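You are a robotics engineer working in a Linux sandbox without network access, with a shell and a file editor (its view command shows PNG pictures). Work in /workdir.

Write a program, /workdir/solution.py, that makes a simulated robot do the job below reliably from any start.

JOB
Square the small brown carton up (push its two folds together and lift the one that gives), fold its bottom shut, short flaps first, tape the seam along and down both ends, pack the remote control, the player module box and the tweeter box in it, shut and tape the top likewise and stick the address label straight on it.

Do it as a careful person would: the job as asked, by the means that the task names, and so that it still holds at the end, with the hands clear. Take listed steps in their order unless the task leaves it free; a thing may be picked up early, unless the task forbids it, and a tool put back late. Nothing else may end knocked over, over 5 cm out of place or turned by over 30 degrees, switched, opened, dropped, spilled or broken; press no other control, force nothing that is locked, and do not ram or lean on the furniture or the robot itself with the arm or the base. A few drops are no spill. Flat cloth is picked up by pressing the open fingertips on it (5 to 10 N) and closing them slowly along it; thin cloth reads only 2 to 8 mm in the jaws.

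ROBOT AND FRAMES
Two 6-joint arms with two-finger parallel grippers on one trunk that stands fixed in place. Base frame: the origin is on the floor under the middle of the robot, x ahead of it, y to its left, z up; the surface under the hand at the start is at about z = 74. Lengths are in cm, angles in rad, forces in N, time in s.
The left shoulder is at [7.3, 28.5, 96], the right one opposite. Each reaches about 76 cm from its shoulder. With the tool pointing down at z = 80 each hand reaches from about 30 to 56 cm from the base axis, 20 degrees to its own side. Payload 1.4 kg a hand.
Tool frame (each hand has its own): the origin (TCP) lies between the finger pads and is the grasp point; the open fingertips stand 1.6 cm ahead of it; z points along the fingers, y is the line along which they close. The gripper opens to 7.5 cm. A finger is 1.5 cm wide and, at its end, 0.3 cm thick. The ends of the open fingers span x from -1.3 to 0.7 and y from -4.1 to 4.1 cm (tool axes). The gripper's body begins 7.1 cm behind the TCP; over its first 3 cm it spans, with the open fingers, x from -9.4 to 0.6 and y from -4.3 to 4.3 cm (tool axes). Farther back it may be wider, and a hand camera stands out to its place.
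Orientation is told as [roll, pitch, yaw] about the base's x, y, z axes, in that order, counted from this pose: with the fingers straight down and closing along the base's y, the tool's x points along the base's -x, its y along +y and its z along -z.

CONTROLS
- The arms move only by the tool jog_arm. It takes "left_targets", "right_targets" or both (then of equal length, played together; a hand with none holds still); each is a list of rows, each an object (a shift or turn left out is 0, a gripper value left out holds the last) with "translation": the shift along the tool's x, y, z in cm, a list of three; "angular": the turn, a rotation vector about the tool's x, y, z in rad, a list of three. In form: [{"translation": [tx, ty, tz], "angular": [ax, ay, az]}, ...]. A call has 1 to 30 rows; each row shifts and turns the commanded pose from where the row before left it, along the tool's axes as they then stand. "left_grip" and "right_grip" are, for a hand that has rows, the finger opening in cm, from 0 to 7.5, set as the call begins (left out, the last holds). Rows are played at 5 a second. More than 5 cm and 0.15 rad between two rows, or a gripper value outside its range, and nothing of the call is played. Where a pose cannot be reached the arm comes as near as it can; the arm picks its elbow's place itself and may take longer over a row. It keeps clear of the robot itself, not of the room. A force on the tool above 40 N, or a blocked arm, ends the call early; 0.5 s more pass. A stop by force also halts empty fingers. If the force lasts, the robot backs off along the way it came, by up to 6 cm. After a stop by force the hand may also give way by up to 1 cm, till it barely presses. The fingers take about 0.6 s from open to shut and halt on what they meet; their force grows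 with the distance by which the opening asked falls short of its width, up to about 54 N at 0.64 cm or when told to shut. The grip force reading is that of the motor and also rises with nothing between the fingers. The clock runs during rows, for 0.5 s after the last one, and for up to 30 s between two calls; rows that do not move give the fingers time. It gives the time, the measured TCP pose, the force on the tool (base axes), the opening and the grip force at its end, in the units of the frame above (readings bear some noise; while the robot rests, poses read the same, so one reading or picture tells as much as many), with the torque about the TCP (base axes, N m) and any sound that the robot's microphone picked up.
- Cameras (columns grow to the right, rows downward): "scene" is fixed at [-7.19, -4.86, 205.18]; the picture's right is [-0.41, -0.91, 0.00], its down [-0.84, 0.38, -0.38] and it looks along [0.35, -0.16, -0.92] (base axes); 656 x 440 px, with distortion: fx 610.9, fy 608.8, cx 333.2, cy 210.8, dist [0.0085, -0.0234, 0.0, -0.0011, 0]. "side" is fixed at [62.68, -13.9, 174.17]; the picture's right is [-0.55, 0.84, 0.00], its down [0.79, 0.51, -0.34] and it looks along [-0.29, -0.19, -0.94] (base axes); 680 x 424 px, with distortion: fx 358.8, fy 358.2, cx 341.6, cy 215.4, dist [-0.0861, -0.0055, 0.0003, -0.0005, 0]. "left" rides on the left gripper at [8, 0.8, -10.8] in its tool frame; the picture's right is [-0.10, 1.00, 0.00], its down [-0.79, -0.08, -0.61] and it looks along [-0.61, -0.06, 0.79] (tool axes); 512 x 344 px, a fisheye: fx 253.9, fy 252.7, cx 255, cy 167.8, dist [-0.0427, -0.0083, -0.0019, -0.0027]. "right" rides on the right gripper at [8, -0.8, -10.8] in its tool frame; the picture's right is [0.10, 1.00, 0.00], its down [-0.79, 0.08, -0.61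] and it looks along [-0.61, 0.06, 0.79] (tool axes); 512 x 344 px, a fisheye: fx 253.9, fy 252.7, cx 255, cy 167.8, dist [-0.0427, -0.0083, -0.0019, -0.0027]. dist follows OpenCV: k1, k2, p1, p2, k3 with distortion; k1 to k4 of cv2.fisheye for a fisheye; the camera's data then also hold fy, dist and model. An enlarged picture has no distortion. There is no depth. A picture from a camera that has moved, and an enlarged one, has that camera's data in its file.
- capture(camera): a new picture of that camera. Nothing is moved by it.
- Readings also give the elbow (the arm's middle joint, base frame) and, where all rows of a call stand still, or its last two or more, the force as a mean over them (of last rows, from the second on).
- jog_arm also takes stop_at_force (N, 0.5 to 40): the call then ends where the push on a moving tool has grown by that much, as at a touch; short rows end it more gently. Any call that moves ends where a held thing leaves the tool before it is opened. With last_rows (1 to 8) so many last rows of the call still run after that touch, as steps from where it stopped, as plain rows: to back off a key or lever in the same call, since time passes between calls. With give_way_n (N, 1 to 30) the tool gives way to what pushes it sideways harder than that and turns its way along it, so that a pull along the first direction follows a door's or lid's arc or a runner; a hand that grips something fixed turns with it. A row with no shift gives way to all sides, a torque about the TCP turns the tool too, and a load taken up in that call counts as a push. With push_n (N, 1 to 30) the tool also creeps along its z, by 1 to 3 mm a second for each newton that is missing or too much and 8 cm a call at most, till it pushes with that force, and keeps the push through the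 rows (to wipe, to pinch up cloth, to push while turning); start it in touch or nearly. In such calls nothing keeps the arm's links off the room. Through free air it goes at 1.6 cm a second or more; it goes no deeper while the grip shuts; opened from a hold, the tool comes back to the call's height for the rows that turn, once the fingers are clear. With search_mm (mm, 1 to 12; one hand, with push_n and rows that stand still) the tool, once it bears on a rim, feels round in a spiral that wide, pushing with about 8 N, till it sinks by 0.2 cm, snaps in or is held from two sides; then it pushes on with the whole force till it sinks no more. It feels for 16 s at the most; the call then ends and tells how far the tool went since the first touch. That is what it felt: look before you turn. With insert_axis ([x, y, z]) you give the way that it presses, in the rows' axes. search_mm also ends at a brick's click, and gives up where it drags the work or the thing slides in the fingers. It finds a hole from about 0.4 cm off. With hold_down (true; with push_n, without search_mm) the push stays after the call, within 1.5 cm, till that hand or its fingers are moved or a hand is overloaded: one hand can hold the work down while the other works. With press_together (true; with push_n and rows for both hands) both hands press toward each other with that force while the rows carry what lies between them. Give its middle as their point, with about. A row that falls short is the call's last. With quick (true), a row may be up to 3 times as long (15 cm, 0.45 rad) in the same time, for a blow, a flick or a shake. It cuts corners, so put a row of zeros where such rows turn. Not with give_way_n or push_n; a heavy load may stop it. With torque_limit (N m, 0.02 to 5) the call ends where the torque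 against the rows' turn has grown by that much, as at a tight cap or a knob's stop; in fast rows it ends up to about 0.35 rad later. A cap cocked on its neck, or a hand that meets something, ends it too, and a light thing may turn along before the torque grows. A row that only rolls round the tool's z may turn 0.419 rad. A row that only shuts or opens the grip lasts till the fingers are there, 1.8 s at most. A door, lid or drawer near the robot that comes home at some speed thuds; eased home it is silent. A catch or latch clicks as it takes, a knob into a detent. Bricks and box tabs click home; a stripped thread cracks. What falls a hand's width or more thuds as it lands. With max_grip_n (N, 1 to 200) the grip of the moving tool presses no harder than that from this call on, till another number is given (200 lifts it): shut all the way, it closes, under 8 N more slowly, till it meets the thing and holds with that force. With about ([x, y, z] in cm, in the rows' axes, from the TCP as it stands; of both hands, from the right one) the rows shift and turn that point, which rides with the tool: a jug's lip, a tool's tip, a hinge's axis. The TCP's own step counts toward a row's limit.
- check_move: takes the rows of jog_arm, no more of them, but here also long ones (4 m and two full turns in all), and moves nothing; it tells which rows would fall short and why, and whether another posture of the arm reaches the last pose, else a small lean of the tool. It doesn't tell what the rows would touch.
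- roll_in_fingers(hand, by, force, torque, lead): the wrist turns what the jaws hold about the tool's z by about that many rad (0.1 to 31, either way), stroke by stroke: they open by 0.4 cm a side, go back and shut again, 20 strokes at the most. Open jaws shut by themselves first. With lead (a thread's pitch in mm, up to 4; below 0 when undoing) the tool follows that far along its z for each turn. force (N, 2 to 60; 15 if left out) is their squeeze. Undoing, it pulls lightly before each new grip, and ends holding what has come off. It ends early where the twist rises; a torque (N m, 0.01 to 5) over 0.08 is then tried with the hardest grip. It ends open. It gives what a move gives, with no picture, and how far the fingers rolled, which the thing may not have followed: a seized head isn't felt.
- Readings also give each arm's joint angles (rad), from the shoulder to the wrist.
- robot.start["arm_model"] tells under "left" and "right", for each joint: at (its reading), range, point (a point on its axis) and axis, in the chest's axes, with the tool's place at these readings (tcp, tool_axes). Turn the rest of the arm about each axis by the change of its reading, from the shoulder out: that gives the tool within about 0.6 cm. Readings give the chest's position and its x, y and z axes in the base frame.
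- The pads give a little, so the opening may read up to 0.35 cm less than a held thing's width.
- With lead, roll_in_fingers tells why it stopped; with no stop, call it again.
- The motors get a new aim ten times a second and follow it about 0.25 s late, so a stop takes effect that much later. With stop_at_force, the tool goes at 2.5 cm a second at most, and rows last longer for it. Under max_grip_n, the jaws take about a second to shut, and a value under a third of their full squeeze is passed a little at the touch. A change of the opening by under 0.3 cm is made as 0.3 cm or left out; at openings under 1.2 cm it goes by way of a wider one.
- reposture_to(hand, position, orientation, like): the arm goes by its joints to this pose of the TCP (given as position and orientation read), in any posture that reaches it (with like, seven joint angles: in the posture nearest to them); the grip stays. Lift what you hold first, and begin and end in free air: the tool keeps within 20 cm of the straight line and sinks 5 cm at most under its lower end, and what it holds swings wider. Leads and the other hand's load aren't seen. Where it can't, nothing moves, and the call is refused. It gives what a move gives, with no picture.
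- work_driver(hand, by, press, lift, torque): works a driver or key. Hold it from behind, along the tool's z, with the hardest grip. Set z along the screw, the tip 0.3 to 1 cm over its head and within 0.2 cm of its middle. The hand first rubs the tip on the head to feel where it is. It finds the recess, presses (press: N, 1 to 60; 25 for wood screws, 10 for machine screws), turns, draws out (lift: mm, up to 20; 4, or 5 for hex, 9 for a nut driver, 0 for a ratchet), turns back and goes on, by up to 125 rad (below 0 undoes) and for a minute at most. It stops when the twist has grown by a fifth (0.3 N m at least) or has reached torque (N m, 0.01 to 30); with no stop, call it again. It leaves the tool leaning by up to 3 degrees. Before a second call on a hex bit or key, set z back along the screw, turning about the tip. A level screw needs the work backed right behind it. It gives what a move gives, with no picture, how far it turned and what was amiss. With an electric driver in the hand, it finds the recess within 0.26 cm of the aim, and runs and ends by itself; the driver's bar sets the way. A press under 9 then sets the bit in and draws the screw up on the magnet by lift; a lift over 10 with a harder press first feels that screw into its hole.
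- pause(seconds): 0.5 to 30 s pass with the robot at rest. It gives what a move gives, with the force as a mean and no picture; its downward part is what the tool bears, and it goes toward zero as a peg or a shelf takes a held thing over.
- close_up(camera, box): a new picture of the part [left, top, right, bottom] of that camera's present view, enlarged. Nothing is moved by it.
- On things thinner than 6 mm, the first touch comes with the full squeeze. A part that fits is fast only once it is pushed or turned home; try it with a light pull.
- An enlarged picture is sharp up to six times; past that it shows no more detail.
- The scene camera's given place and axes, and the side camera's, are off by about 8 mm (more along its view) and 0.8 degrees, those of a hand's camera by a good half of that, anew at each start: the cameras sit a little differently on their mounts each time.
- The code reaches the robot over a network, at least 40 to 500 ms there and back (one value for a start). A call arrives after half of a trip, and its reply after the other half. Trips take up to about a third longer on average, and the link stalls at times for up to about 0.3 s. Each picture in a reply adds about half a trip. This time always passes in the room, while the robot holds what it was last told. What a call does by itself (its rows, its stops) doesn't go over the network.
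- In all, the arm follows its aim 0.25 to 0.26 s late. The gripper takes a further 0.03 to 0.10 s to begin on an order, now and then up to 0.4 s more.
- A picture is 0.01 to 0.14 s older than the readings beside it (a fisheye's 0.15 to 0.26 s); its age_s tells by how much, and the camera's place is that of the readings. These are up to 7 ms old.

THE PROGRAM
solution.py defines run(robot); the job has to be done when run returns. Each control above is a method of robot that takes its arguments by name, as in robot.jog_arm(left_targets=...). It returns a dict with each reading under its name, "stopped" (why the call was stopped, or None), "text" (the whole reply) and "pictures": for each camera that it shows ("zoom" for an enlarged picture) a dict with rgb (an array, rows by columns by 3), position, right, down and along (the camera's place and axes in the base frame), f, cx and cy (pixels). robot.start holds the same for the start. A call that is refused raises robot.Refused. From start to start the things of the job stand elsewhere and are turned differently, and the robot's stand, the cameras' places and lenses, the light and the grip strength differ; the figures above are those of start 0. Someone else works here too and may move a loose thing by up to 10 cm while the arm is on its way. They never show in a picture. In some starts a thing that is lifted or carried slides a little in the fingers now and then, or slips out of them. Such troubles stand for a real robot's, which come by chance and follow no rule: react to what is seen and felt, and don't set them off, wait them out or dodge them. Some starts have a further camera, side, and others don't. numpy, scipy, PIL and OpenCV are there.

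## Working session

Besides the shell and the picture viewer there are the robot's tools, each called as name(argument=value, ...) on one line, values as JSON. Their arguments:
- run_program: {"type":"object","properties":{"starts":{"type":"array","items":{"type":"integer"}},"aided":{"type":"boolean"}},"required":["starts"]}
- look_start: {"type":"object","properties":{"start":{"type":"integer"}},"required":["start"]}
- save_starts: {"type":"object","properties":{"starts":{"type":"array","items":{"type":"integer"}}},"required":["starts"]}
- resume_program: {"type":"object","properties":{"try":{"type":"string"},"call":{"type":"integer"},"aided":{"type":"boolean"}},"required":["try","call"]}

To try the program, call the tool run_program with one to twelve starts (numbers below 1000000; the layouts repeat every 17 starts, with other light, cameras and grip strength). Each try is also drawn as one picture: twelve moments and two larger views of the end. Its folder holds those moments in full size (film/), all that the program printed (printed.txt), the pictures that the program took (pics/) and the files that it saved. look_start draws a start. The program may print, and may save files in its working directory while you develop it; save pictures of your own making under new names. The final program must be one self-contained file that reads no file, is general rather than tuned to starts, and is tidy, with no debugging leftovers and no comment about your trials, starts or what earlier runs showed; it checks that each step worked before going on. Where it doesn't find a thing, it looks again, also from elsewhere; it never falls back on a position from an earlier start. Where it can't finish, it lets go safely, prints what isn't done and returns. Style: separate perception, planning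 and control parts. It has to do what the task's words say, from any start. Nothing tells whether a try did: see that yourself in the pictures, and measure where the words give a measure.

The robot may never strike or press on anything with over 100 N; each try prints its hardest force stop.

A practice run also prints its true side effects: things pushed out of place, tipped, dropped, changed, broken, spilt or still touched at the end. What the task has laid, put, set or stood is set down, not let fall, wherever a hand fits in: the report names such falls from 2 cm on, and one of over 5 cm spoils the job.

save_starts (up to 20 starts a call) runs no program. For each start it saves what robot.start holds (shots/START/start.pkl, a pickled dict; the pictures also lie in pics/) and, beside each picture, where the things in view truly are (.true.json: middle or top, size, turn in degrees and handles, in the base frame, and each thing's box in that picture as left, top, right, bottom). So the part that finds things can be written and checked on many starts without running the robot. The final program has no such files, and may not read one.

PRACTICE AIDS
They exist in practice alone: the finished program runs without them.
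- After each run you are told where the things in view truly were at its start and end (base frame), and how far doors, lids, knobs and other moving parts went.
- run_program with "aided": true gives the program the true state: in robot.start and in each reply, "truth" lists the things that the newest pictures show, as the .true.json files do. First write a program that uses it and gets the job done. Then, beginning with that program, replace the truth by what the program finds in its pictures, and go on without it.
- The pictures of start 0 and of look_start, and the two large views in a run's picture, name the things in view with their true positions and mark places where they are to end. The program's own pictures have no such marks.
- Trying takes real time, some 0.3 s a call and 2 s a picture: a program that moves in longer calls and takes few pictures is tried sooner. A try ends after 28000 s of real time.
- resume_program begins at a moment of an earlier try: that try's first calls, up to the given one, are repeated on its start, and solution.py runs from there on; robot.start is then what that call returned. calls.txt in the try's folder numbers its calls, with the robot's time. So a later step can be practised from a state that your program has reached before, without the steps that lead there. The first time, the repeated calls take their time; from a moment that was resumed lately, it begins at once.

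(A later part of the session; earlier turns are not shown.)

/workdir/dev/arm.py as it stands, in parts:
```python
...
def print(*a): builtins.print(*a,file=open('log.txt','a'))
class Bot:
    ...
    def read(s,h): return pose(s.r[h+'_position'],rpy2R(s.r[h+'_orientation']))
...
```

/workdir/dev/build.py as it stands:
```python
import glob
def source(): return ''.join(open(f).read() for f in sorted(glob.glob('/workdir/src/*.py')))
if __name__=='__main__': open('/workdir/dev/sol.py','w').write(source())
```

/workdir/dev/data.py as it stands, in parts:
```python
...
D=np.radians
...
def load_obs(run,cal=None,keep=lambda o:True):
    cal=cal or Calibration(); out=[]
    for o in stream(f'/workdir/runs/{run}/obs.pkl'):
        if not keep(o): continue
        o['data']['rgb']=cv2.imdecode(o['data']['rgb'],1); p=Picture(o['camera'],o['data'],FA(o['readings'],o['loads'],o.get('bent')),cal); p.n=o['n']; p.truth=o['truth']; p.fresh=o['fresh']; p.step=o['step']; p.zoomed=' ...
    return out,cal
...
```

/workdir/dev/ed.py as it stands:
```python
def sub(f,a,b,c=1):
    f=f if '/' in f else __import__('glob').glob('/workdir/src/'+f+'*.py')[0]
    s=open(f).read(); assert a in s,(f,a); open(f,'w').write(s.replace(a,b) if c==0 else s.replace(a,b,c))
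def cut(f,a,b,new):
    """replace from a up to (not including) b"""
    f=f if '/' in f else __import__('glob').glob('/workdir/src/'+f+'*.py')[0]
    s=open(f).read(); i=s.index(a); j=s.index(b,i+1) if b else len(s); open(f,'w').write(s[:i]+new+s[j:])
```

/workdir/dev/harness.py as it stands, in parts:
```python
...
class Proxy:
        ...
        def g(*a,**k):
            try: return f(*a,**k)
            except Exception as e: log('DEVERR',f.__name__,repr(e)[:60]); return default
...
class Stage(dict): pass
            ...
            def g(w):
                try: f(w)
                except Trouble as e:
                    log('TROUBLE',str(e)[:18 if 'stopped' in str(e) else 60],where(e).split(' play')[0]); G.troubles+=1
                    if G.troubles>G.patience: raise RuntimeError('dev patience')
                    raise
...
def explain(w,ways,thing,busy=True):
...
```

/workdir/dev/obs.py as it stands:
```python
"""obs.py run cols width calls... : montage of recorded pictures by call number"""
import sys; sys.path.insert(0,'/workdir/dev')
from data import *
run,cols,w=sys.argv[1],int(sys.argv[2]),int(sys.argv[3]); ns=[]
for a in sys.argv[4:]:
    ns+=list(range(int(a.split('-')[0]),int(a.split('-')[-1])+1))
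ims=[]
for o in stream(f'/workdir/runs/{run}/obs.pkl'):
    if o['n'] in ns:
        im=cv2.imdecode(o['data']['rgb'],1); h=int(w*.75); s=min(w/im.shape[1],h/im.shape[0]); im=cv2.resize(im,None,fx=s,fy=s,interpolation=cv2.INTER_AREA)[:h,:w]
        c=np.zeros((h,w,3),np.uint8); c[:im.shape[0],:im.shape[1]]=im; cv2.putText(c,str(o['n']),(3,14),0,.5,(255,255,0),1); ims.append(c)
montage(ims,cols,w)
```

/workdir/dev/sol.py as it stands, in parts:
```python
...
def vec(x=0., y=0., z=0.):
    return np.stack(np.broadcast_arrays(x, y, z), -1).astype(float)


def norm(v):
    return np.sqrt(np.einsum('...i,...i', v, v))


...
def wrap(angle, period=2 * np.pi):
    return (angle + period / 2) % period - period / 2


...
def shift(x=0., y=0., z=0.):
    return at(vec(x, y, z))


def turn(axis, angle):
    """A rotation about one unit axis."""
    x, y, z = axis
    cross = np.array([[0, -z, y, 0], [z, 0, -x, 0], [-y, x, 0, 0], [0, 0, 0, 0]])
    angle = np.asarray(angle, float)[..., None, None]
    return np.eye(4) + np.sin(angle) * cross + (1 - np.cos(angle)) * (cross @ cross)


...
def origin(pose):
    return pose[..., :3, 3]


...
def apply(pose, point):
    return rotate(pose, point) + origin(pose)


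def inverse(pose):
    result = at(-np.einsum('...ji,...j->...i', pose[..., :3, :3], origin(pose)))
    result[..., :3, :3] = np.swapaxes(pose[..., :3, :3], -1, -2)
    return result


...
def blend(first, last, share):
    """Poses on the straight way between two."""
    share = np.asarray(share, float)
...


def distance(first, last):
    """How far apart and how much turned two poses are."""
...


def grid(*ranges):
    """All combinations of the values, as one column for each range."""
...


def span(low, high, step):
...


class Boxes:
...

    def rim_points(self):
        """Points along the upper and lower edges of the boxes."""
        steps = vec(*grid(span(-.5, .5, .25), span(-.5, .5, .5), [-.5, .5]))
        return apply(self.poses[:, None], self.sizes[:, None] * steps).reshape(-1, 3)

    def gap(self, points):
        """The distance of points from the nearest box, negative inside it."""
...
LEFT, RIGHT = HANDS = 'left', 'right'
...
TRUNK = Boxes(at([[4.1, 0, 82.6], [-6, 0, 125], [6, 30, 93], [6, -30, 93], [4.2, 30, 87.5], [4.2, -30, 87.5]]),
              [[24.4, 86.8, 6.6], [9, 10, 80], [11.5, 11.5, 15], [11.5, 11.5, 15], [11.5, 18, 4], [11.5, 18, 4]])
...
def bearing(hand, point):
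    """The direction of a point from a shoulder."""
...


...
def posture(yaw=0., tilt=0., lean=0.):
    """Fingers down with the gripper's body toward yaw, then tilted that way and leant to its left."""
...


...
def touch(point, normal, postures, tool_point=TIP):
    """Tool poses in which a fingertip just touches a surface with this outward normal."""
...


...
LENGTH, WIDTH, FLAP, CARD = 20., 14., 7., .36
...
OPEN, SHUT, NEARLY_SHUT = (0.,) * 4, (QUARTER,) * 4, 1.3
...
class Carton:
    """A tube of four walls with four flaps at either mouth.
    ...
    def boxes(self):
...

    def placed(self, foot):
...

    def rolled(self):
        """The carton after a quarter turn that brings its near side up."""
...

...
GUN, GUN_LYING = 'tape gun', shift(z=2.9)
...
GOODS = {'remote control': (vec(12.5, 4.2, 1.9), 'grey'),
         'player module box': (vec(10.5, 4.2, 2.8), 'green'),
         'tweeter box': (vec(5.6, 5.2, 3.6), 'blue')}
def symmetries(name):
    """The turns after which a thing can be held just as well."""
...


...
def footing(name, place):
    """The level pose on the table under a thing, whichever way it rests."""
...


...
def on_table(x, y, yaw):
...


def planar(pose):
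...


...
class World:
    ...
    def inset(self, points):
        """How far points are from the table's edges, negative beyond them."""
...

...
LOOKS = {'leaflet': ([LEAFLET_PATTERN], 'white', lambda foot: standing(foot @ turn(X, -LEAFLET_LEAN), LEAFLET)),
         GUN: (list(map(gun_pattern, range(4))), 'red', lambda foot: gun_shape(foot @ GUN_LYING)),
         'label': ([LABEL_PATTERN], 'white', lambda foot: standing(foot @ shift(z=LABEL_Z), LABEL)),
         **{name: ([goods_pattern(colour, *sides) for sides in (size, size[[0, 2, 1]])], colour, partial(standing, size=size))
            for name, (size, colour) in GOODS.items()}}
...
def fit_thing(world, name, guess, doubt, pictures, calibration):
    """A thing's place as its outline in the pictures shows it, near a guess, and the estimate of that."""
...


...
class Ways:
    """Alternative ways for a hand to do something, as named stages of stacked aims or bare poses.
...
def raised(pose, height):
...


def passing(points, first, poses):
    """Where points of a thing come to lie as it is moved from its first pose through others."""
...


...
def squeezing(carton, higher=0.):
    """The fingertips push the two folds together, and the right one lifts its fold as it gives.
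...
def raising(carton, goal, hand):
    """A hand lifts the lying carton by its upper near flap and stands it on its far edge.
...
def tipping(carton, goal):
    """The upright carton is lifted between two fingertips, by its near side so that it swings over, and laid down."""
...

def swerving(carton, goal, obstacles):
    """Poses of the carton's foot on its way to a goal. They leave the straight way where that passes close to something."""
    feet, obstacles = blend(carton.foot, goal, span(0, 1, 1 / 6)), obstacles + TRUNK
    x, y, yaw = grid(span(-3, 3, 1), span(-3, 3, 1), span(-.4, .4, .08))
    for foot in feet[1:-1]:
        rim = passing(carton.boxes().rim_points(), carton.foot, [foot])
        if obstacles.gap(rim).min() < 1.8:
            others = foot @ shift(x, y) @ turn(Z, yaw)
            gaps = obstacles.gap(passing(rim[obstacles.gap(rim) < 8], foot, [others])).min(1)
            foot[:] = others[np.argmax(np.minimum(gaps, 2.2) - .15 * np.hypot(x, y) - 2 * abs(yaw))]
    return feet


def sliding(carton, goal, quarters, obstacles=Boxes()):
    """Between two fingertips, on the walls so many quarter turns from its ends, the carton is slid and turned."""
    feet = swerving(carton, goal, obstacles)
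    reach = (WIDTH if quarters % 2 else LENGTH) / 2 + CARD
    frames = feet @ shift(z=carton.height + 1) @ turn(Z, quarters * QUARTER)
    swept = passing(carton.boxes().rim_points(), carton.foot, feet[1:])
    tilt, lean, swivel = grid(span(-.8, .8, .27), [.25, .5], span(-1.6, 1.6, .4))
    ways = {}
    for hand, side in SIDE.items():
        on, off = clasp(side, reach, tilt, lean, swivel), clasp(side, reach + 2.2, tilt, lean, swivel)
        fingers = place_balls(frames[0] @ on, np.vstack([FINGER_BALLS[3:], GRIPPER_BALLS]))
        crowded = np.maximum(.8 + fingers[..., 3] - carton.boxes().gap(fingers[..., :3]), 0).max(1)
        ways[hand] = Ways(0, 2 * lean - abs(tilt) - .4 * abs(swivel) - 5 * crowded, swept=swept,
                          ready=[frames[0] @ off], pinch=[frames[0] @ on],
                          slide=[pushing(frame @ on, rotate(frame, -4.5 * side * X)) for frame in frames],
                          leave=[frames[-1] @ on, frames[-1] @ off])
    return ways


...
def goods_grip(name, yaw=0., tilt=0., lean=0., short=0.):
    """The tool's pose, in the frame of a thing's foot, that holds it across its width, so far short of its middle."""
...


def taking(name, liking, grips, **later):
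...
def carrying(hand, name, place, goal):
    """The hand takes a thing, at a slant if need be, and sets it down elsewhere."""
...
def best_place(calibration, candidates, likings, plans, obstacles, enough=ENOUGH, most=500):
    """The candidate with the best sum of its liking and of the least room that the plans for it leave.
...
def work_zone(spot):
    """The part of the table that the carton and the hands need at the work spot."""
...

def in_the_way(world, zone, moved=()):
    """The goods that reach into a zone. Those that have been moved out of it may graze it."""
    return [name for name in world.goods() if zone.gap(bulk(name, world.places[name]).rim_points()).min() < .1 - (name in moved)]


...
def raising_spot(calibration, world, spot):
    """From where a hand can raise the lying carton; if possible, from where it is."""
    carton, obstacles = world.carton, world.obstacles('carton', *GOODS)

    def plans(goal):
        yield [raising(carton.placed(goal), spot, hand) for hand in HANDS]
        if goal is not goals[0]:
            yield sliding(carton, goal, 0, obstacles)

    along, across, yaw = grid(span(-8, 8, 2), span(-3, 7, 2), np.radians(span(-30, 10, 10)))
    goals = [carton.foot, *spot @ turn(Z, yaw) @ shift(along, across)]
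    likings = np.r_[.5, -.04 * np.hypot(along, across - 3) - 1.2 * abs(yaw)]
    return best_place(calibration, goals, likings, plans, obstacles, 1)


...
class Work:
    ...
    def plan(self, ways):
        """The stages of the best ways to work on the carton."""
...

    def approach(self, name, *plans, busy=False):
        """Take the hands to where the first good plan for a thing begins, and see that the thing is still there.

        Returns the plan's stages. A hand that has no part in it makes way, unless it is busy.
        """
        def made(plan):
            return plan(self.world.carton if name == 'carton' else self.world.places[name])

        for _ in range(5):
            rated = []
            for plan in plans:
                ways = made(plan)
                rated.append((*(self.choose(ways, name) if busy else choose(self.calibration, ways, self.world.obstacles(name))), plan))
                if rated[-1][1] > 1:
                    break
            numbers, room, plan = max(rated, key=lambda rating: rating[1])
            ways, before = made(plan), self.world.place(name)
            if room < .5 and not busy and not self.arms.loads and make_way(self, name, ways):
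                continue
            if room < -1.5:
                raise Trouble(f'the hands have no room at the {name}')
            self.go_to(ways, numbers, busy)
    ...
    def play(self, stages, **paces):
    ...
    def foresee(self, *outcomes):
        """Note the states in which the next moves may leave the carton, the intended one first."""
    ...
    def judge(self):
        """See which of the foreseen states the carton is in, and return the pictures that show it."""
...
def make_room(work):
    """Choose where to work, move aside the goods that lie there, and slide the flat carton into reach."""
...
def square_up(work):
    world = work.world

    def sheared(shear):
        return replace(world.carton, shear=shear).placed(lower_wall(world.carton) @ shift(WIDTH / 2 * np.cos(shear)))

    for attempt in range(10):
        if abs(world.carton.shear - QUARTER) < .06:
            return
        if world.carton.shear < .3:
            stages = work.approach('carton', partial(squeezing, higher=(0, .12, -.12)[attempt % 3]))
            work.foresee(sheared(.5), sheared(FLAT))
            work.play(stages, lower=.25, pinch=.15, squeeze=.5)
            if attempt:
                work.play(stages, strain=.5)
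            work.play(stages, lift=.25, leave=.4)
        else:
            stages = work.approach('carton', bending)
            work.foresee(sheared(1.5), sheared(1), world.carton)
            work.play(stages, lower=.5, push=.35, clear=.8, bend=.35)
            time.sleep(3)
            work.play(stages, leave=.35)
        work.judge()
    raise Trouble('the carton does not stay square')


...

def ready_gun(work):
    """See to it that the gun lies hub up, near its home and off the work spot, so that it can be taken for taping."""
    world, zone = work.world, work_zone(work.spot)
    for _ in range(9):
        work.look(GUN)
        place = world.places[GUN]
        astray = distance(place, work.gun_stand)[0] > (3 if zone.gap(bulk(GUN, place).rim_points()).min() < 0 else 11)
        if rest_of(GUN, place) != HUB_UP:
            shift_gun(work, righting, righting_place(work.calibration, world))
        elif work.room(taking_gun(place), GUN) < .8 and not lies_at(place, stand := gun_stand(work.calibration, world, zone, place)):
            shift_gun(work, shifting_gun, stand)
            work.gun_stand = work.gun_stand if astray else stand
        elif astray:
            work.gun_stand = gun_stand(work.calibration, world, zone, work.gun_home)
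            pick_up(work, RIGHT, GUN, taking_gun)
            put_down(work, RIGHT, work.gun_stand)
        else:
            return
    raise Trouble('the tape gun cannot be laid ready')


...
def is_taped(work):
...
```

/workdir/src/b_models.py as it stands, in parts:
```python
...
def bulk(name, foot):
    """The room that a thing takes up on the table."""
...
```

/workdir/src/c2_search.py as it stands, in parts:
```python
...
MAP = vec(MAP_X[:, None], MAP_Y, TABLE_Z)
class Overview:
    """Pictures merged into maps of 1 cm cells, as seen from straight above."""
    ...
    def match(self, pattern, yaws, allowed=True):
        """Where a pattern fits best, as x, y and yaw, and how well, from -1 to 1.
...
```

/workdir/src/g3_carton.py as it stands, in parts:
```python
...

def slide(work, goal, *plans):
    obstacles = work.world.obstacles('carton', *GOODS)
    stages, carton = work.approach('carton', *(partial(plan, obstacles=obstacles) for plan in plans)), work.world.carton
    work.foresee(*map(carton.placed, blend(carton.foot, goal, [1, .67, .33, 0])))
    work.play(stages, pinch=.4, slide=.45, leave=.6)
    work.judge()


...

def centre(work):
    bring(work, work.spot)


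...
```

```bash
cd /workdir && python3 - <<'E'
import sys; sys.path.insert(0,'dev')
from ed import *
sub('a_','''    def rim_points(self):
        """Points along the upper and lower edges of the boxes."""
        steps = vec(*grid(span(-.5, .5, .25), span''','''    def rim_points(self, step=.25):
        """Points along the upper and lower edges of the boxes, this share of their length apart."""
        steps = vec(*grid(span(-.5, .5, step), span''')
cut('d2','def swerving','    reach = (WIDTH if quarters','''def swerving(carton, goal, obstacles):
    """Poses of the carton's foot on its way to a goal, and their least room. The way bends where it would pass close to something."""
    obstacles, rim, chance = obstacles + TRUNK, apply(inverse(carton.foot), carton.boxes().rim_points(.08)), np.random.default_rng(0)
    first, last = vec(*planar(carton.foot)), vec(*planar(goal))
    last[2] = first[2] + wrap(last[2] - first[2])
    bend = middle = (first + last) / 2
    for scatter, count in ((0, 1), (1, 250), (.3, 150)):
        bends = bend + scatter * (chance.normal(size=(count, 3)) * [2, 2, .3] + chance.uniform(-.45, .45, (count, 1)) * (last - first))
        ways = on_table(*np.concatenate([np.linspace(first, bends, 7)[1:], np.linspace(bends, last, 7)[1:]]).T)
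        gaps = np.minimum(obstacles.gap(apply(ways[:, :, None], rim)).min(2), 2)
        best = np.argmax(gaps[:, :-1].min(1) + .3 * gaps.mean(1) - .02 * norm((bends - middle) * [1, 1, 15]))
        bend = bends[best]
        if gaps[best].min() > min(1.5, gaps[best, 0] - .1, gaps[best, -1] - .1):
            break
    return ways[best], gaps[best].min()


def sliding(carton, goal, quarters, via=None):
    """Between two fingertips, on the walls so many quarter turns from its ends, the carton is slid and turned."""
    feet = blend(carton.foot, goal, span(0, 1, 1 / 6)) if via is None else np.array([carton.foot, *via, goal])
''')
cut('g3','def slide(','def centre','''def slide(work, goal, *plans, enough=1.):
    stages, carton = work.approach('carton', *plans, enough=enough), work.world.carton
    work.foresee(*map(carton.placed, blend(carton.foot, goal, [1, .67, .33, 0])))
    work.play(stages, pinch=.4, slide=.45, leave=.6)
    work.judge()


def bring(work, goal):
    """Slide the carton to a place, in as many strokes as it takes."""
    for _ in range(4):
        carton = work.world.carton
        apart, turned = distance(carton.foot, goal)
        if apart < 2.5 and turned < .12:
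            return
        way, room = swerving(carton, goal, work.world.obstacles('carton', *GOODS))
        slide(work, goal, *(partial(sliding, goal=way[end], quarters=quarters, via=way[1:end:2]) for end in (11, 7, 5, 3)
                            for quarters in ((0, 1, -1) if carton.upright and turned > .5 else (0,))), enough=min(room - 1, 1))


''')
sub('f_','def approach(self, name, *plans, busy=False):','def approach(self, name, *plans, busy=False, enough=1.):')
sub('f_','first good plan for a thing begins, and see that the thing is still there.','first plan with enough room begins, and see that the thing is still there.')
sub('f_','if rated[-1][1] > 1:','if rated[-1][1] > enough:')
sub('d3',"yield sliding(carton, goal, 0, obstacles)","yield sliding(carton, goal, 0, swerving(carton, goal, obstacles)[0][:-1])")
sub('d3',"grid(span(-8, 8, 2), span(-3, 7, 2), np.radians(span(-30, 10, 10)))","grid(span(-8, 8, 2), span(-3, 7, 2), np.radians(span(-60, 10, 10)))")
E
grep -n "foresee" src/g3_carton.py | sed -n 7,9p; python3 dev/build.py; python3 - <<'E'
import sys; sys.path.insert(0,'/workdir/dev')
from data import *
import harness
np.set_printoptions(precision=1)
w=pickle.load(open(f'/workdir/runs/072_start15/state_up1.pkl','rb'))[1]; W=w.world; c=W.carton
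t=time.time(); g=raising_spot(w.calibration,W,w.spot); print(np.round(planar(g),2),time.time()-t)
t=time.time(); way,room=swerving(c,g,W.obstacles('carton',*GOODS)); print(time.time()-t,room,[np.round(planar(p),2).tolist() for p in way[1::2]])
for e in (11,7,5): ways=sliding(c,way[e],0,way[1:e:2]); print(w.room(ways,'carton'),harness.explain(w,ways,'carton',False))
print(w.room(raising(c.placed(g),w.spot,LEFT),'carton'))
up=Carton(*planar(w.spot),upright=True,flaps=SHUT+OPEN)
for a in (-.5,-.7,-.9,-1.1): print(a,[(round(float(w.room(tipping(up,b),'carton',*GOODS)),1),round(float(w.room(raising(up.rolled().placed(b),w.spot,LEFT),'carton',*GOODS)),1)) for b in w.spot@turn(Z,a)@shift([0,0,-4],[0,3,0])])
E
```

```text
147:    work.foresee(*map(carton.placed, blend(carton.foot, goal, [1, .67, .33, 0])))
[ 32.9 -26.   -2.5] 68.6699116230011
1.2350044250488281 0.15821934 [[31.42, -11.0, -1.55], [30.5, -15.98, -1.47], [29.58, -20.97, -1.39], [30.7, -22.64, -1.77], [31.82, -24.3, -2.15], [32.94, -25.97, -2.53]]
0.1682558 pair/swept
0.1682558 pair/swept
0.1682558 pair/swept
0.5827131
-0.5 [(1.6, 0.4), (1.0, 0.9), (-0.4, 0.6)]
-0.7 [(-1.5, 1.1), (-4.4, 1.6), (-2.1, 0.4)]
-0.9 [(-7.5, 1.1), (-10.2, 1.3), (-8.4, 0.4)]
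-1.1 [(-11.6, 1.3), (-14.4, 1.3), (-12.9, 0.8)]
```

```bash
cd /workdir && python3 - <<'E'
import sys; sys.path.insert(0,'dev')
from ed import *
sub('d3',"yield sliding(carton, goal, 0, swerving(carton, goal, obstacles)[0][:-1])","yield sliding(carton.placed(goal), goal, 0)")
sub('d3',"    likings = np.r_[.5, -.04 * np.hypot(along, across - 3) - 1.2 * abs(yaw)]\n    return best_place(calibration, goals, likings, plans, obstacles, 1)","    likings = np.r_[1.5, -.04 * np.hypot(along, across - 3) - 1.2 * abs(yaw)]\n    return best_place(calibration, goals, likings, plans, obstacles, 1.8)")
sub('d2',"swept = passing(carton.boxes().rim_points(), carton.foot, feet[1:])","swept = passing(carton.boxes().rim_points(.12), carton.foot, feet[1:])")
sub('d2',"gaps[:, :-1].min(1) + .3 * gaps.mean(1)","gaps[:, :-1].min(1) + gaps.mean(1)")
E
python3 dev/build.py; python3 - <<'E'
import sys; sys.path.insert(0,'/workdir/dev')
from data import *
import harness
np.set_printoptions(precision=1)
w=pickle.load(open(f'/workdir/runs/072_start15/state_up1.pkl','rb'))[1]; W=w.world; c=W.carton
t=time.time(); g=raising_spot(w.calibration,W,w.spot); print(np.round(planar(g),2),time.time()-t)
t=time.time(); way,room=swerving(c,g,W.obstacles('carton',*GOODS)); print(time.time()-t,room,[np.round(planar(p),2).tolist() for p in way[1::2]])
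for e in (11,7,5): ways=sliding(c,way[e],0,way[1:e:2]); print(w.room(ways,'carton'),harness.explain(w,ways,'carton',False))
print(w.room(raising(c.placed(g),w.spot,LEFT),'carton'))
for d in (shift(1.5),shift(-1.5),shift(y=1.5),shift(y=-1.5),turn(Z,.1),turn(Z,-.1)): print(round(float(w.room(raising(c.placed(g@d),w.spot,LEFT),'carton')),1),end=' ')
E
```

```text
[ 34.6 -24.8  -2.5] 16.446524620056152
1.1743266582489014 -0.153193 [[31.55, -10.8, -1.68], [30.76, -15.6, -1.71], [29.96, -20.39, -1.75], [31.5, -21.87, -2.01], [33.04, -23.34, -2.27], [34.57, -24.82, -2.53]]
-0.153193 pair/swept
-0.153193 pair/swept
-0.153193 pair/swept
2.057187
1.0 2.5 2.8 1.3 1.9 2.4 
```

```bash
cd /workdir && python3 - <<'E'
import sys; sys.path.insert(0,'dev')
from ed import *
sub('d2',"for scatter, count in ((0, 1), (1, 250), (.3, 150)):","for scatter, count in ((0, 1), (1, 300), (.5, 200), (.25, 200), (.1, 100)):")
E
python3 dev/build.py; python3 - <<'E'
import sys; sys.path.insert(0,'/workdir/dev')
from data import *
import harness
np.set_printoptions(precision=1)
w=pickle.load(open(f'/workdir/runs/072_start15/state_up1.pkl','rb'))[1]; W=w.world; c=W.carton; g=on_table(34.6,-24.8,-2.53); O=W.obstacles('carton',*GOODS)
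for c in (c,c.placed(on_table(30.5,-18,-1.57)),replace(c,shear=1.3).placed(on_table(30.5,-18,-1.57))):
  way,room=swerving(c,g,O); print(room,np.round(planar(way[5]),2)); rim=passing(c.boxes().rim_points(.08),c.foot,[way]); print(O.gap(rim).min(1),TRUNK.gap(rim).min(1))
E
```

```text
0.26159552 [ 28.7 -20.3  -1.5]
[0.3 0.3 1.  1.6 2.2 3.  0.5 0.3 0.7 1.4 1.5 1. ] [3.5 3.1 2.6 2.1 1.3 0.5 0.7 0.3 0.4 0.9 1.8 3.1]
0.75271606 [ 29.6 -22.4  -1.6]
[1.2 1.2 1.5 1.5 1.7 1.9 0.8 0.8 0.8 0.8 1.2 1. ] [2.6 2.4 2.3 2.1 1.9 1.8 1.2 0.8 0.8 1.1 1.9 3.1]
0.41308975 [ 29.6 -24.7  -1.6]
[1.  1.4 1.4 1.6 1.9 2.  0.8 0.4 0.4 0.5 1.  1. ] [2.6 2.4 2.2 2.  1.8 1.6 1.2 0.6 0.4 0.6 1.1 2.1]
```

```bash
cd /workdir && python3 - <<'E'
import sys; sys.path.insert(0,'dev')
from ed import *
sub('d2',"best = np.argmax(gaps[:, :-1].min(1) + gaps.mean(1) - .02 * norm((bends - middle) * [1, 1, 15]))","best = np.argmin(((2 - gaps) ** 4).mean(1) ** .25 + .01 * norm((bends - middle) * [1, 1, 15]))")
sub('g3',"""        if world.carton.shear < .3:
""","""        if world.carton.shear < .3:
            if work.room(squeezing(world.carton), 'carton', *GOODS) < -1:
                make_room(work)
""")
E
python3 dev/build.py; grep -v "TEXT\|lineup" runs/072_start30/log.txt | egrep "^(9[3-9]|10[0-4])" | cut -c1-110 | head -12; python3 dev/thing.py 072_start30 "red tape gun" 1036 1052 | tail -8; python3 dev/obs.py 072_start30 3 440 1060 1061 1062 1063 1065 1066
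```

```text
94 == up1 t=128 cpu=17
942 TROUBLE a move was stopped go_to:2459 travel:2516 follow:2278 _play:2356 _jog:2370 _give_up:2386
949 see tape rL moved5 rest0 [-0.2 -0.1 0.3]
955 tight seal4 tape slide -0.69 pair/swept
1044 TROUBLE a move was stopped go_to:2459 travel:2516 follow:2278 _play:2356 _jog:2370 _give_up:2386
1038 r:climb [ 38.8 -30.5 100.9 -91. ] 
1039 r:press [ 39.1 -25.5  99.5 -96. ] 
1041 r:roll [ 39.6 -20.3  98.4  89. ] 
1042 r:cut [ 39.6 -19.9 108.5  81. ] 
1044 r: [ 42.2 -57.   76.9  62. ] 
```

View /workdir/tmp/a.png

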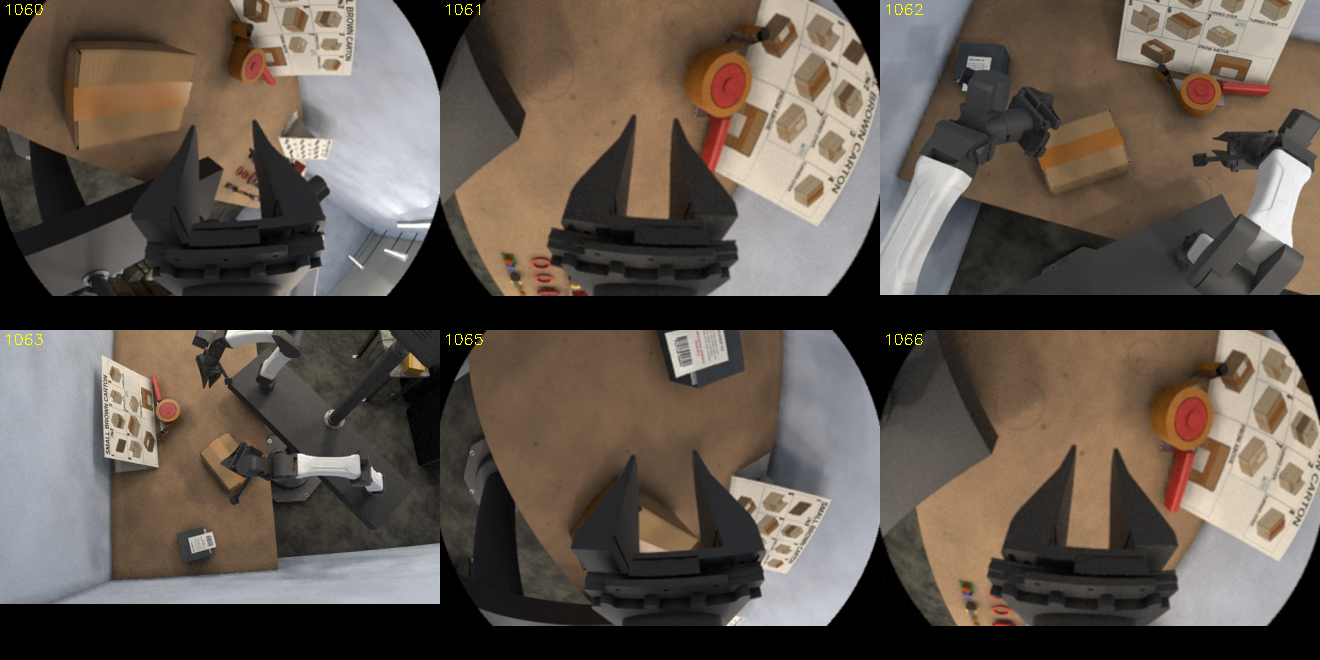

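```bash
cd /workdir && sed -n 7,101p src/c5_things.py
```

```text
def gun_shape(pose):
    """The red parts of the gun: its hub and its handle."""
    hub = Boxes(pose @ at(HUB) @ turn(Z, np.arange(6) * np.pi / 6), [[2 * HUB_RADIUS, 1.9, .1]] * 6)
    return hub + Boxes(pose @ shift(-8.95, HANDLE_Y, -.55), [12.9, HANDLE_WIDTH, 2.8])


def screens(name, foot):
    """The parts of a thing that hide its coloured ones: the roll and the side plate of a fallen gun."""
    if name != GUN or rest_of(name, foot) == HUB_UP:
        return Boxes()
    return Boxes(foot @ GUN_LYING @ at([[3.7, .8, -.3], [2, -.6, -2.7]]), [[9, 9, 4.6], [14, 6, .2]])


# For each thing: its pattern in each way of resting, its colour, and its boxes of that colour as a function of its place.
LOOKS = {'leaflet': ([LEAFLET_PATTERN], 'white', lambda foot: standing(foot @ turn(X, -LEAFLET_LEAN), LEAFLET)),
         GUN: (list(map(gun_pattern, range(4))), 'red', lambda foot: gun_shape(foot @ GUN_LYING)),
         'label': ([LABEL_PATTERN], 'white', lambda foot: standing(foot @ shift(z=LABEL_Z), LABEL)),
         **{name: ([goods_pattern(colour, *sides) for sides in (size, size[[0, 2, 1]])], colour, partial(standing, size=size))
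            for name, (size, colour) in GOODS.items()}}
NEARBY, ANYWHERE = 14., np.inf


def find_table(world, pictures):
    """Find the table with the walls along it, and roughly the leaflet that stands at its back."""
    world.table, world.depth = Overview(pictures).table()
    along, deep, _ = np.moveaxis(apply(inverse(world.table), MAP), -1, 0)
    place, score = Overview(pictures).match(LEAFLET_PATTERN, heading(world.table) + span(-.25, .25, .05),
                                            (deep > 25) & (deep < 56) & (along > 20))
    if score > .15:
        world.places['leaflet'] = on_table(*place)
        world.table, world.depth = Overview(pictures, bulk('leaflet', world.places['leaflet'])).table()


def find_clutter(world, pictures):
    """Boxes over whatever else lies on the table."""
    obstacles = world.obstacles()
    odd = (Overview(pictures, obstacles).evidence('brown', 1) < -.4) & (world.inset(MAP) > 4) & ((obstacles + TRUNK).gap(MAP) > 8)
    cells = [(MAP[rows, columns][0, 0], MAP[rows, columns][-1, -1])
             for rows, columns in ndimage.find_objects(ndimage.label(ndimage.binary_opening(odd, np.ones((2, 2))))[0])]
    return Boxes([at((low + high) / 2 + 2 * Z) for low, high in cells], [high - low + [2, 2, 4] for low, high in cells])


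def search(world, name, patterns, yaws, pictures, within):
    """The number of the pattern that fits best within a distance of a thing's last place, and its place there or None."""
    obstacles = world.obstacles(name)
    overview, allowed = Overview(pictures, obstacles), (world.inset(MAP) > 1) & (obstacles.gap(MAP + Z) > 1)
    if within < ANYWHERE:
        allowed &= norm((MAP - origin(world.place(name)))[..., :2]) < within
    places, scores = zip(*(overview.match(pattern, yaws, allowed) for pattern in patterns))
    return np.argmax(scores), on_table(*places[np.argmax(scores)]) if max(scores) > {'carton': .2, GUN: .45}.get(name, .33) else None


def recognise(world, name, pictures, calibration, within=0.):
    """Find a thing at its last place or within a distance of that, and note where it is. Tells whether it was found."""
    if name == 'carton':
        carton, estimate = find_carton(world, [world.carton], pictures, calibration)
        if within == ANYWHERE or within and estimate.support < .4:
            carton, estimate = find_carton(world, [world.carton], pictures, calibration, within)
        if estimate.support > .35:
            world.carton, calibration.errors = carton, estimate.errors
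        return estimate.support > .35
    support = .35
    for guess, doubt in guesses(world, name, pictures, within):
        place, estimate = fit_thing(world, name, guess, doubt, pictures, calibration)
        if estimate.support > support:
            found, support = (place, estimate.errors), estimate.support + .1
        if support > .65:
            break
    if support > .35:
        world.places[name], calibration.errors = found
        world.lost.discard(name)
    return support > .35


def guesses(world, name, pictures, within):
    """Where a thing may be, each with the doubt about it. One that has been lost sight of may also have tumbled."""
    last, lost = world.places.get(name, np.eye(4)), name in world.lost
    if name in world.places and not lost:
        yield last, 1.3
    if within:
        rests = range(len(RESTS[name])) if lost else [rest_of(name, last)]
        yaws = heading(last) + (np.arange(-12, 12) if name in GOODS else np.arange(48)) * np.pi / 24
        number, place = search(world, name, [LOOKS[name][0][rest] for rest in rests], yaws, pictures, within)
        if place is not None:
            yield place @ RESTS[name][rests[number]], 2


def fit_thing(world, name, guess, doubt, pictures, calibration):
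    """A thing's place as its outline in the pictures shows it, near a guess, and the estimate of that."""
    (_, colour, shape), rest = LOOKS[name], RESTS[name][rest_of(name, guess)]
    prior = Estimate.guess(calibration, planar(footing(name, guess)), [doubt, doubt, doubt / 9])
    estimate = fit(Model(lambda *place: shape(on_table(*place) @ rest), colour), pictures, prior, world.obstacles(name) + screens(name, guess))
    return on_table(*estimate.values) @ rest, estimate
```

```bash
cd /workdir && grep -n "def match" -A22 src/c2_search.py | cut -d- -f2- ; grep -n "def evidence" -A14 src/c2_search.py | cut -d- -f2-;  grep -n "def gun_pattern" -A12 src/c2_search.py | cut -d- -f2-; cat > tmp/lg.py <<'E'
import sys; sys.path.insert(0,'/workdir/dev')
from data import *
run='072_start30'; w=pickle.load(open(f'/workdir/runs/{run}/state_fail.pkl','rb'))[1]; W=w.world
for a,b in ((1056,1058),(1060,1063),(1065,1068)):
    ps,_=load_obs(run,w.calibration,lambda o:a<=o['n']<=b); O=W.obstacles(GUN); T=on_table(42.2,-57,D(62))
    print([Overview(ps,O).match(LOOKS[GUN][0][0],np.arange(48)*np.pi/24,(W.inset(MAP)>1)&(O.gap(MAP+Z)>g)) for g in (1,0)],O.gap(origin(T)+Z),fit_thing(W,GUN,T,2,ps,w.calibration)[1].support)
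E
python3 tmp/lg.py
```

```text
31:    def match(self, pattern, yaws, allowed=True):
        """Where a pattern fits best, as x, y and yaw, and how well, from -1 to 1.

        A pattern is a list of patches: colour, height, points in the plane, weight.
        """
        maps = [self.evidence(kind, height) for kind, height, _, _ in pattern]
        reach = int(max(norm(points).max() for _, _, points, _ in pattern)) + 1
        scores = np.zeros((len(yaws),) + MAP.shape[:2], np.float32)
        for score, yaw in zip(scores, yaws):
            for evidence, (_, _, points, weight) in zip(maps, pattern):
                kernel = np.zeros((2 * reach + 1,) * 2, np.float32)
                cells = np.rint(rotate(turn(Z, yaw), points)).astype(int) + reach
                np.add.at(kernel, (cells[:, 0], cells[:, 1]), weight / len(points))
                score += cv2.filter2D(evidence, -1, kernel, borderType=cv2.BORDER_CONSTANT)
        scores = np.where(allowed, scores / sum(abs(patch[3]) for patch in pattern), -1)
        turned, row, column = peak(scores)
        return np.array([MAP_X[row], MAP_Y[column], yaws[turned]]), scores.max()

    def table(self):
        """The table's near left corner, with x along its near edge, and its depth."""
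        colours, shown = self.layer(0)
        brown = ndimage.binary_opening(((likeness(colours, 'brown') > .5) & shown).any(0), np.ones((3, 3)))
        votes = np.where(brown, 1., -.8 * shown.any(0)).ravel()
26:    def evidence(self, kind, height):
        """From -1 to 1: whether this colour is seen at this height; 0 where nothing is seen."""
        colours, shown = self.layer(height)
        return np.float32(((2 * likeness(colours, kind) - 1) * shown).sum(0) / (shown.sum(0) + .2))

    def match(self, pattern, yaws, allowed=True):
        """Where a pattern fits best, as x, y and yaw, and how well, from -1 to 1.

        A pattern is a list of patches: colour, height, points in the plane, weight.
        """
        maps = [self.evidence(kind, height) for kind, height, _, _ in pattern]
        reach = int(max(norm(points).max() for _, _, points, _ in pattern)) + 1
        scores = np.zeros((len(yaws),) + MAP.shape[:2], np.float32)
        for score, yaw in zip(scores, yaws):
            for evidence, (_, _, points, weight) in zip(maps, pattern):
96:def gun_pattern(rest):
    """The red handle with nothing red beside it, the roller, and what faces up: the red hub, the side plate or the roll."""
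    pose, handle, hub = RESTS[GUN][rest] @ GUN_LYING, vec(span(-14.5, -6, .5), HANDLE_Y, -.55), ring(0, HUB_RADIUS - .3, HUB)
    aside, plate, roll = 3.5 * pose[1, :3], patch(10, 4, vec(1, -.5, -2.7)), ring(4.2, 5.2, HUB)
    parts = [('red', handle, 1.2), ('red', np.concatenate([handle + aside, handle - aside, handle[:4] - 3.5 * X]), -.6),
             ('brown', ROLLER + vec(*grid([-1, 0], [0], [-1, 0, 1])), -.4)]
    parts += {HUB_UP: [('red', hub + HUB * Z, 1.1), ('red', roll + HUB * Z, -.4)],
              HUB_DOWN: [('red', hub[hub[:, 1] > 2.6] - HUB * Z, .5), ('brown', plate, -.5), ('tape', plate, -.5)],
              }.get(rest, [('tape', roll[apply(pose, roll)[:, 2] > 7], 1.5)])
    return [(kind, height, apply(pose, points[level]) * [1, 1, 0], weight * level.mean()) for kind, points, weight in parts
            for height in range(1, 16, 2) if (level := apply(pose, points)[:, 2] // 2 == height // 2).any()]


[(array([ 59. , -69. ,   4.3]), np.float64(0.16625264206448118)), (array([ 59. , -69. ,   4.3]), np.float64(0.16625264206448118))] 0.0 0.8892398197322304
[(array([ 13. , -28. ,   1.6]), np.float64(0.20330095613324967)), (array([ 13. , -28. ,   1.6]), np.float64(0.20330095613324967))] 0.0 0.9277492284344662
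[(array([ 13. , -28. ,   1.6]), np.float64(0.19361692505913813)), (array([ 13. , -28. ,   1.6]), np.float64(0.19361692505913813))] 0.0 0.9125993316635986
```

```bash
cd /workdir && python3 - <<'E'
import sys; sys.path.insert(0,'dev')
from ed import *
sub('c5',"(obstacles.gap(MAP + Z) > 1)","(obstacles.gap(MAP + Z) > (-2 if name == GUN else .3))")
sub('g4',"""        ready_gun(work)
        if is_taped(work):
            return
""","""        taped = is_taped(work)
        if not taped or reaches_into(world, GUN, work_zone(work.spot)):
            ready_gun(work)
        if taped:
            return
""")
sub('g4',"(3 if zone.gap(bulk(GUN, place).rim_points()).min() < 0 else 11)","(3 if reaches_into(world, GUN, zone) else 11)")
sub('d3','''def in_the_way(''','''def reaches_into(world, name, zone, depth=0.):
    return zone.gap(bulk(name, world.places[name]).rim_points()).min() < .1 - depth


def in_the_way(''')
sub('d3',"if zone.gap(bulk(name, world.places[name]).rim_points()).min() < .1 - (name in moved)]","if reaches_into(world, name, zone, name in moved)]")
E
python3 dev/build.py; grep "siding\|remot" runs/072_start20/log.txt | cut -c1-100 | head; python3 dev/thing.py 072_start20 "remote control" 60 546 c | tail -8; sed -n '/^def goods_grip/,/^def stowing/p' src/d2_plans.py; grep -n "^GOODS" -A2 src/b_models.py; grep "siding\|TROUB" runs/072_start34/log.txt | cut -c1-100
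```

```text
31 siding twee l [38 -11] [45 6] 0s
49 siding remo r [50 -2] [66 -6] 0s
64 tight room remot leave -0.79 r:obst:set_down3@30
69 siding play r [51 -24] [63 -30] 0s
504 siding remo l [64 -5] [25 -26] 0s
546 see remot L moved7 rest0 [-0.2 -0 1.1]
546 TROUBLE the hands have no room at the remote control pack:3133 pick_up:2671 approach:2434
564 TROUBLE there is no place with enough room pack:3132 set_aside:2710 siding:2103 best_place:1985
582 TROUBLE there is no place with enough room pack:3132 set_aside:2710 siding:2103 best_place:1985
600 TROUBLE there is no place with enough room pack:3132 set_aside:2710 siding:2103 best_place:1985
484 l:swing [-12.2  23.7   0.9 158.5] [ 0.  0.  1. -0.]
485 l:swing [-12.4  23.5   0.9 158.8] [ 0.  0.  1. -0.]
486 l:settle [-12.3  22.1   0.9 158.8] [ 0.  0.  0. -0.]
518 l:lift [-13.   20.7   6.1 157.8] [ 0.  0.  0. -0.]
521 l: [ 11.5 -15.4  15.1  97.8] [ 0.  0.  0. -0.]
522 l: [ 12.1 -15.8   6.6  97.8] [ 0.  0.  0. -0.]
524 l:set_down [ 11.5 -15.5   1.   96.8] [ 0.  0.  0. -0.]
533 r:lower [ 11.3 -22.6   0.9  98.8] [ 0.  0.  0. -0.]
def goods_grip(name, yaw=0., tilt=0., lean=0., short=0.):
    """The tool's pose, in the frame of a thing's foot, that holds it across its width, so far short of its middle."""
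    return turn(Z, yaw) @ touch(vec(-short, 0, max(GOODS[name][0][2] - 1.9, .2) + 2 * abs(lean)), Z, posture(0, tilt, lean), TIP * Z)


def taking(name, liking, grips, **later):
    return Ways(min(GOODS[name][0][1] + 2.4, WIDE_OPEN), liking, slack=np.minimum(FINGER_SLACK, 2) + .5,
                ready=[raised(grips, 3) @ shift(z=-4)], lower=[grips], lift=[raised(grips, 4) @ shift(z=-2)], **later)


def packing_grip(name, yaw=0.):
    """A grip near one end and with the camera raised, in which the hand fits into the carton."""
    return goods_grip(name, yaw, -.3, short=max(GOODS[name][0][0] / 2 - 3.5, .8))


def grasping(place, hand, name):
    """The hand takes a thing to pack it."""
    return {hand: taking(name, 0, footing(name, place) @ packing_grip(name, symmetries(name)))}


def carrying(hand, name, place, goal):
    """The hand takes a thing, at a slant if need be, and sets it down elsewhere."""
    yaw, tilt, lean, short, end = grid(symmetries(name), span(-.2, 1, .15), [-.15, 0, .15], [0, GOODS[name][0][0] / 4], [0, np.pi])
    grips, drops = (footing(name, pose) @ goods_grip(name, yaw + turned, tilt, lean, short) for pose, turned in ((place, 0), (goal, end)))
    return {hand: taking(name, -abs(tilt) - 8 * abs(lean) - .3 * short, grips, set_down=[raised(drops, 6), drops])}


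# How far across the carton and how high in it each thing goes, in the order of packing.
BERTHS = {'remote control': vec(0, 2.9, .6), 'player module box': vec(0, -1.7, 1.), 'tweeter box': vec(0, 2.7, 2.2)}


def stowing(carton, hand, name):
254:GOODS = {'remote control': (vec(12.5, 4.2, 1.9), 'grey'),
255-         'player module box': (vec(10.5, 4.2, 2.8), 'green'),
256-         'tweeter box': (vec(5.6, 5.2, 3.6), 'blue')}
31 siding twee l [41 -7] [51 6] 0s
51 siding play r [52 -10] [66 -24] 0s
71 siding remo r [53 -27] [63 0] 0s
495 siding remo r [62 0] [39 -40] 0s
559 TROUBLE the hands have no room at the carton pack:3135 approach:2434
644 siding play r [66 -24] [41 -40] 0s
714 siding twee r [51 6] [41 -38] 0s
```

```bash
cd /workdir && grep -n "^def touch\|^def posture\|^def tip_at\|^def bearing" -A5 src/*.py | sed 's/^[^ ]*py.[0-9]*.//' | grep -v '^$\|^--'; cat > tmp/reach.py <<'E'
import sys,re; sys.path.insert(0,'/workdir/dev')
from data import *
from multiprocessing import Pool
runs={}
for f in sorted(glob.glob('runs/07[12]*/state_square.pkl')): runs[int(f.split('start')[1].split('/')[0])%17]=os.path.dirname(f)
def wide(hand,name,place):
    yaw,tilt,lean,short=grid(symmetries(name),span(-.2,1.3,.15),span(-.45,.45,.15),[0,GOODS[name][0][0]/4,GOODS[name][0][0]/2-1.5])
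    return {hand:taking(name,-abs(tilt)-8*abs(lean),footing(name,place)@goods_grip(name,yaw,tilt,lean,short))}
def nudge(hand,name,place):
    al,yaw,tilt,lean=grid(np.array([-1,0,1])*(GOODS[name][0][0]/2-1.5),span(-1.2,1.2,.6),span(-.6,1.2,.3),span(-.6,.6,.3)); p=apply(place,vec(al,0,GOODS[name][0][2]))
    P=touch(p,Z,posture(bearing(hand,origin(place))+yaw,tilt,lean)); return {hand:Ways(0,0,ready=[raised(P,3)],press=[P])}
def one(L):
    rng=np.random.default_rng(L); out=[]
    for st in ('room','square','taker'):
        w=pickle.load(open(f"{runs[L]}/state_{'room' if st=='room' else 'square'}.pkl",'rb'))[1]; W=w.world
        if st!='room': W.carton=Carton(*planar(w.spot),upright=True,flaps=OPEN+SHUT)
        base={n:W.places[n] for n in GOODS}
        if st=='taker':
            txt=open(runs[L]+'/log.txt').read().split('== pack1')[1:]; base={[n for n in GOODS if n.startswith(a)][0]:on_table(int(x),int(y),0) for t in txt for a,x,y in re.findall(r'siding (\w+) . \[.*?\] \[(-?\d+) (-?\d+)\]',t)}
        for n,p0 in base.items():
            for k in range(5):
                a=rng.uniform(0,6.3); p=shift(*rng.uniform(4,10)*np.array([np.cos(a),np.sin(a)]))@footing(n,p0)@turn(Z,rng.normal()*.3); rim=bulk(n,p).rim_points(.1)
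                if W.obstacles(n).gap(rim).min()<.5 or W.inset(rim).min()<0: continue
                f=lambda plan:max(w.room(plan(h,n,p),*GOODS,*(['carton'] if st=='room' else [])) for h in HANDS)
                r=f(lambda h,n,p:carrying(h,n,p,p)); out.append((L,st,n[:3],origin(p)[:2].round(),r,f(wide) if r<-1 else r,f(nudge) if r<-1 else r))
    return out
with Pool(2) as P: R=sum(P.map(one,sorted(runs)),[])
for st in ('room','square','taker'):
    A=np.array([r[4:] for r in R if r[1]==st]); print(st,len(A),(A<-1).mean(0).round(3),(A.max(1)<-1).mean().round(3))
print([(r[0],r[2],*map(int,r[3]),*map(round,r[4:])) for r in R if r[5]<-1])
E
OMP_NUM_THREADS=1 python3 tmp/reach.py
```

```text
def bearing(hand, point):
    """The direction of a point from a shoulder."""
    return np.arctan2(*(point - SHOULDER[hand])[1::-1])
def link_poses(hand, joints):
def posture(yaw=0., tilt=0., lean=0.):
    """Fingers down with the gripper's body toward yaw, then tilted that way and leant to its left."""
    return turn(Z, yaw) @ turn(Y, -np.asarray(tilt)) @ turn(X, lean) @ turn(Y, np.pi)
def tip_at(point, postures, tool_point=TIP):
    """Tool poses that put a point of the tool on a point."""
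    return at(point) @ postures @ at(-tool_point)
def touch(point, normal, postures, tool_point=TIP):
    """Tool poses in which a fingertip just touches a surface with this outward normal."""
    lead = np.abs(rotate(inverse(postures), normal)) @ TIP_HALF
    return tip_at(point + lead[..., None] * normal, postures, tool_point)
room 145 [0.01 0.   0.  ] 0.0
square 126 [0.05 0.04 0.01] 0.008
taker 116 [0. 0. 0.] 0.0
[(5, 'rem', 17, -39, -4, -2, 3), (5, 'rem', 16, -33, -9, -3, 2), (6, 'twe', 78, -6, -4, -1, -1), (9, 'pla', 17, 20, -13, -7, 0), (16, 'twe', 16, -11, -7, -6, -2)]
```

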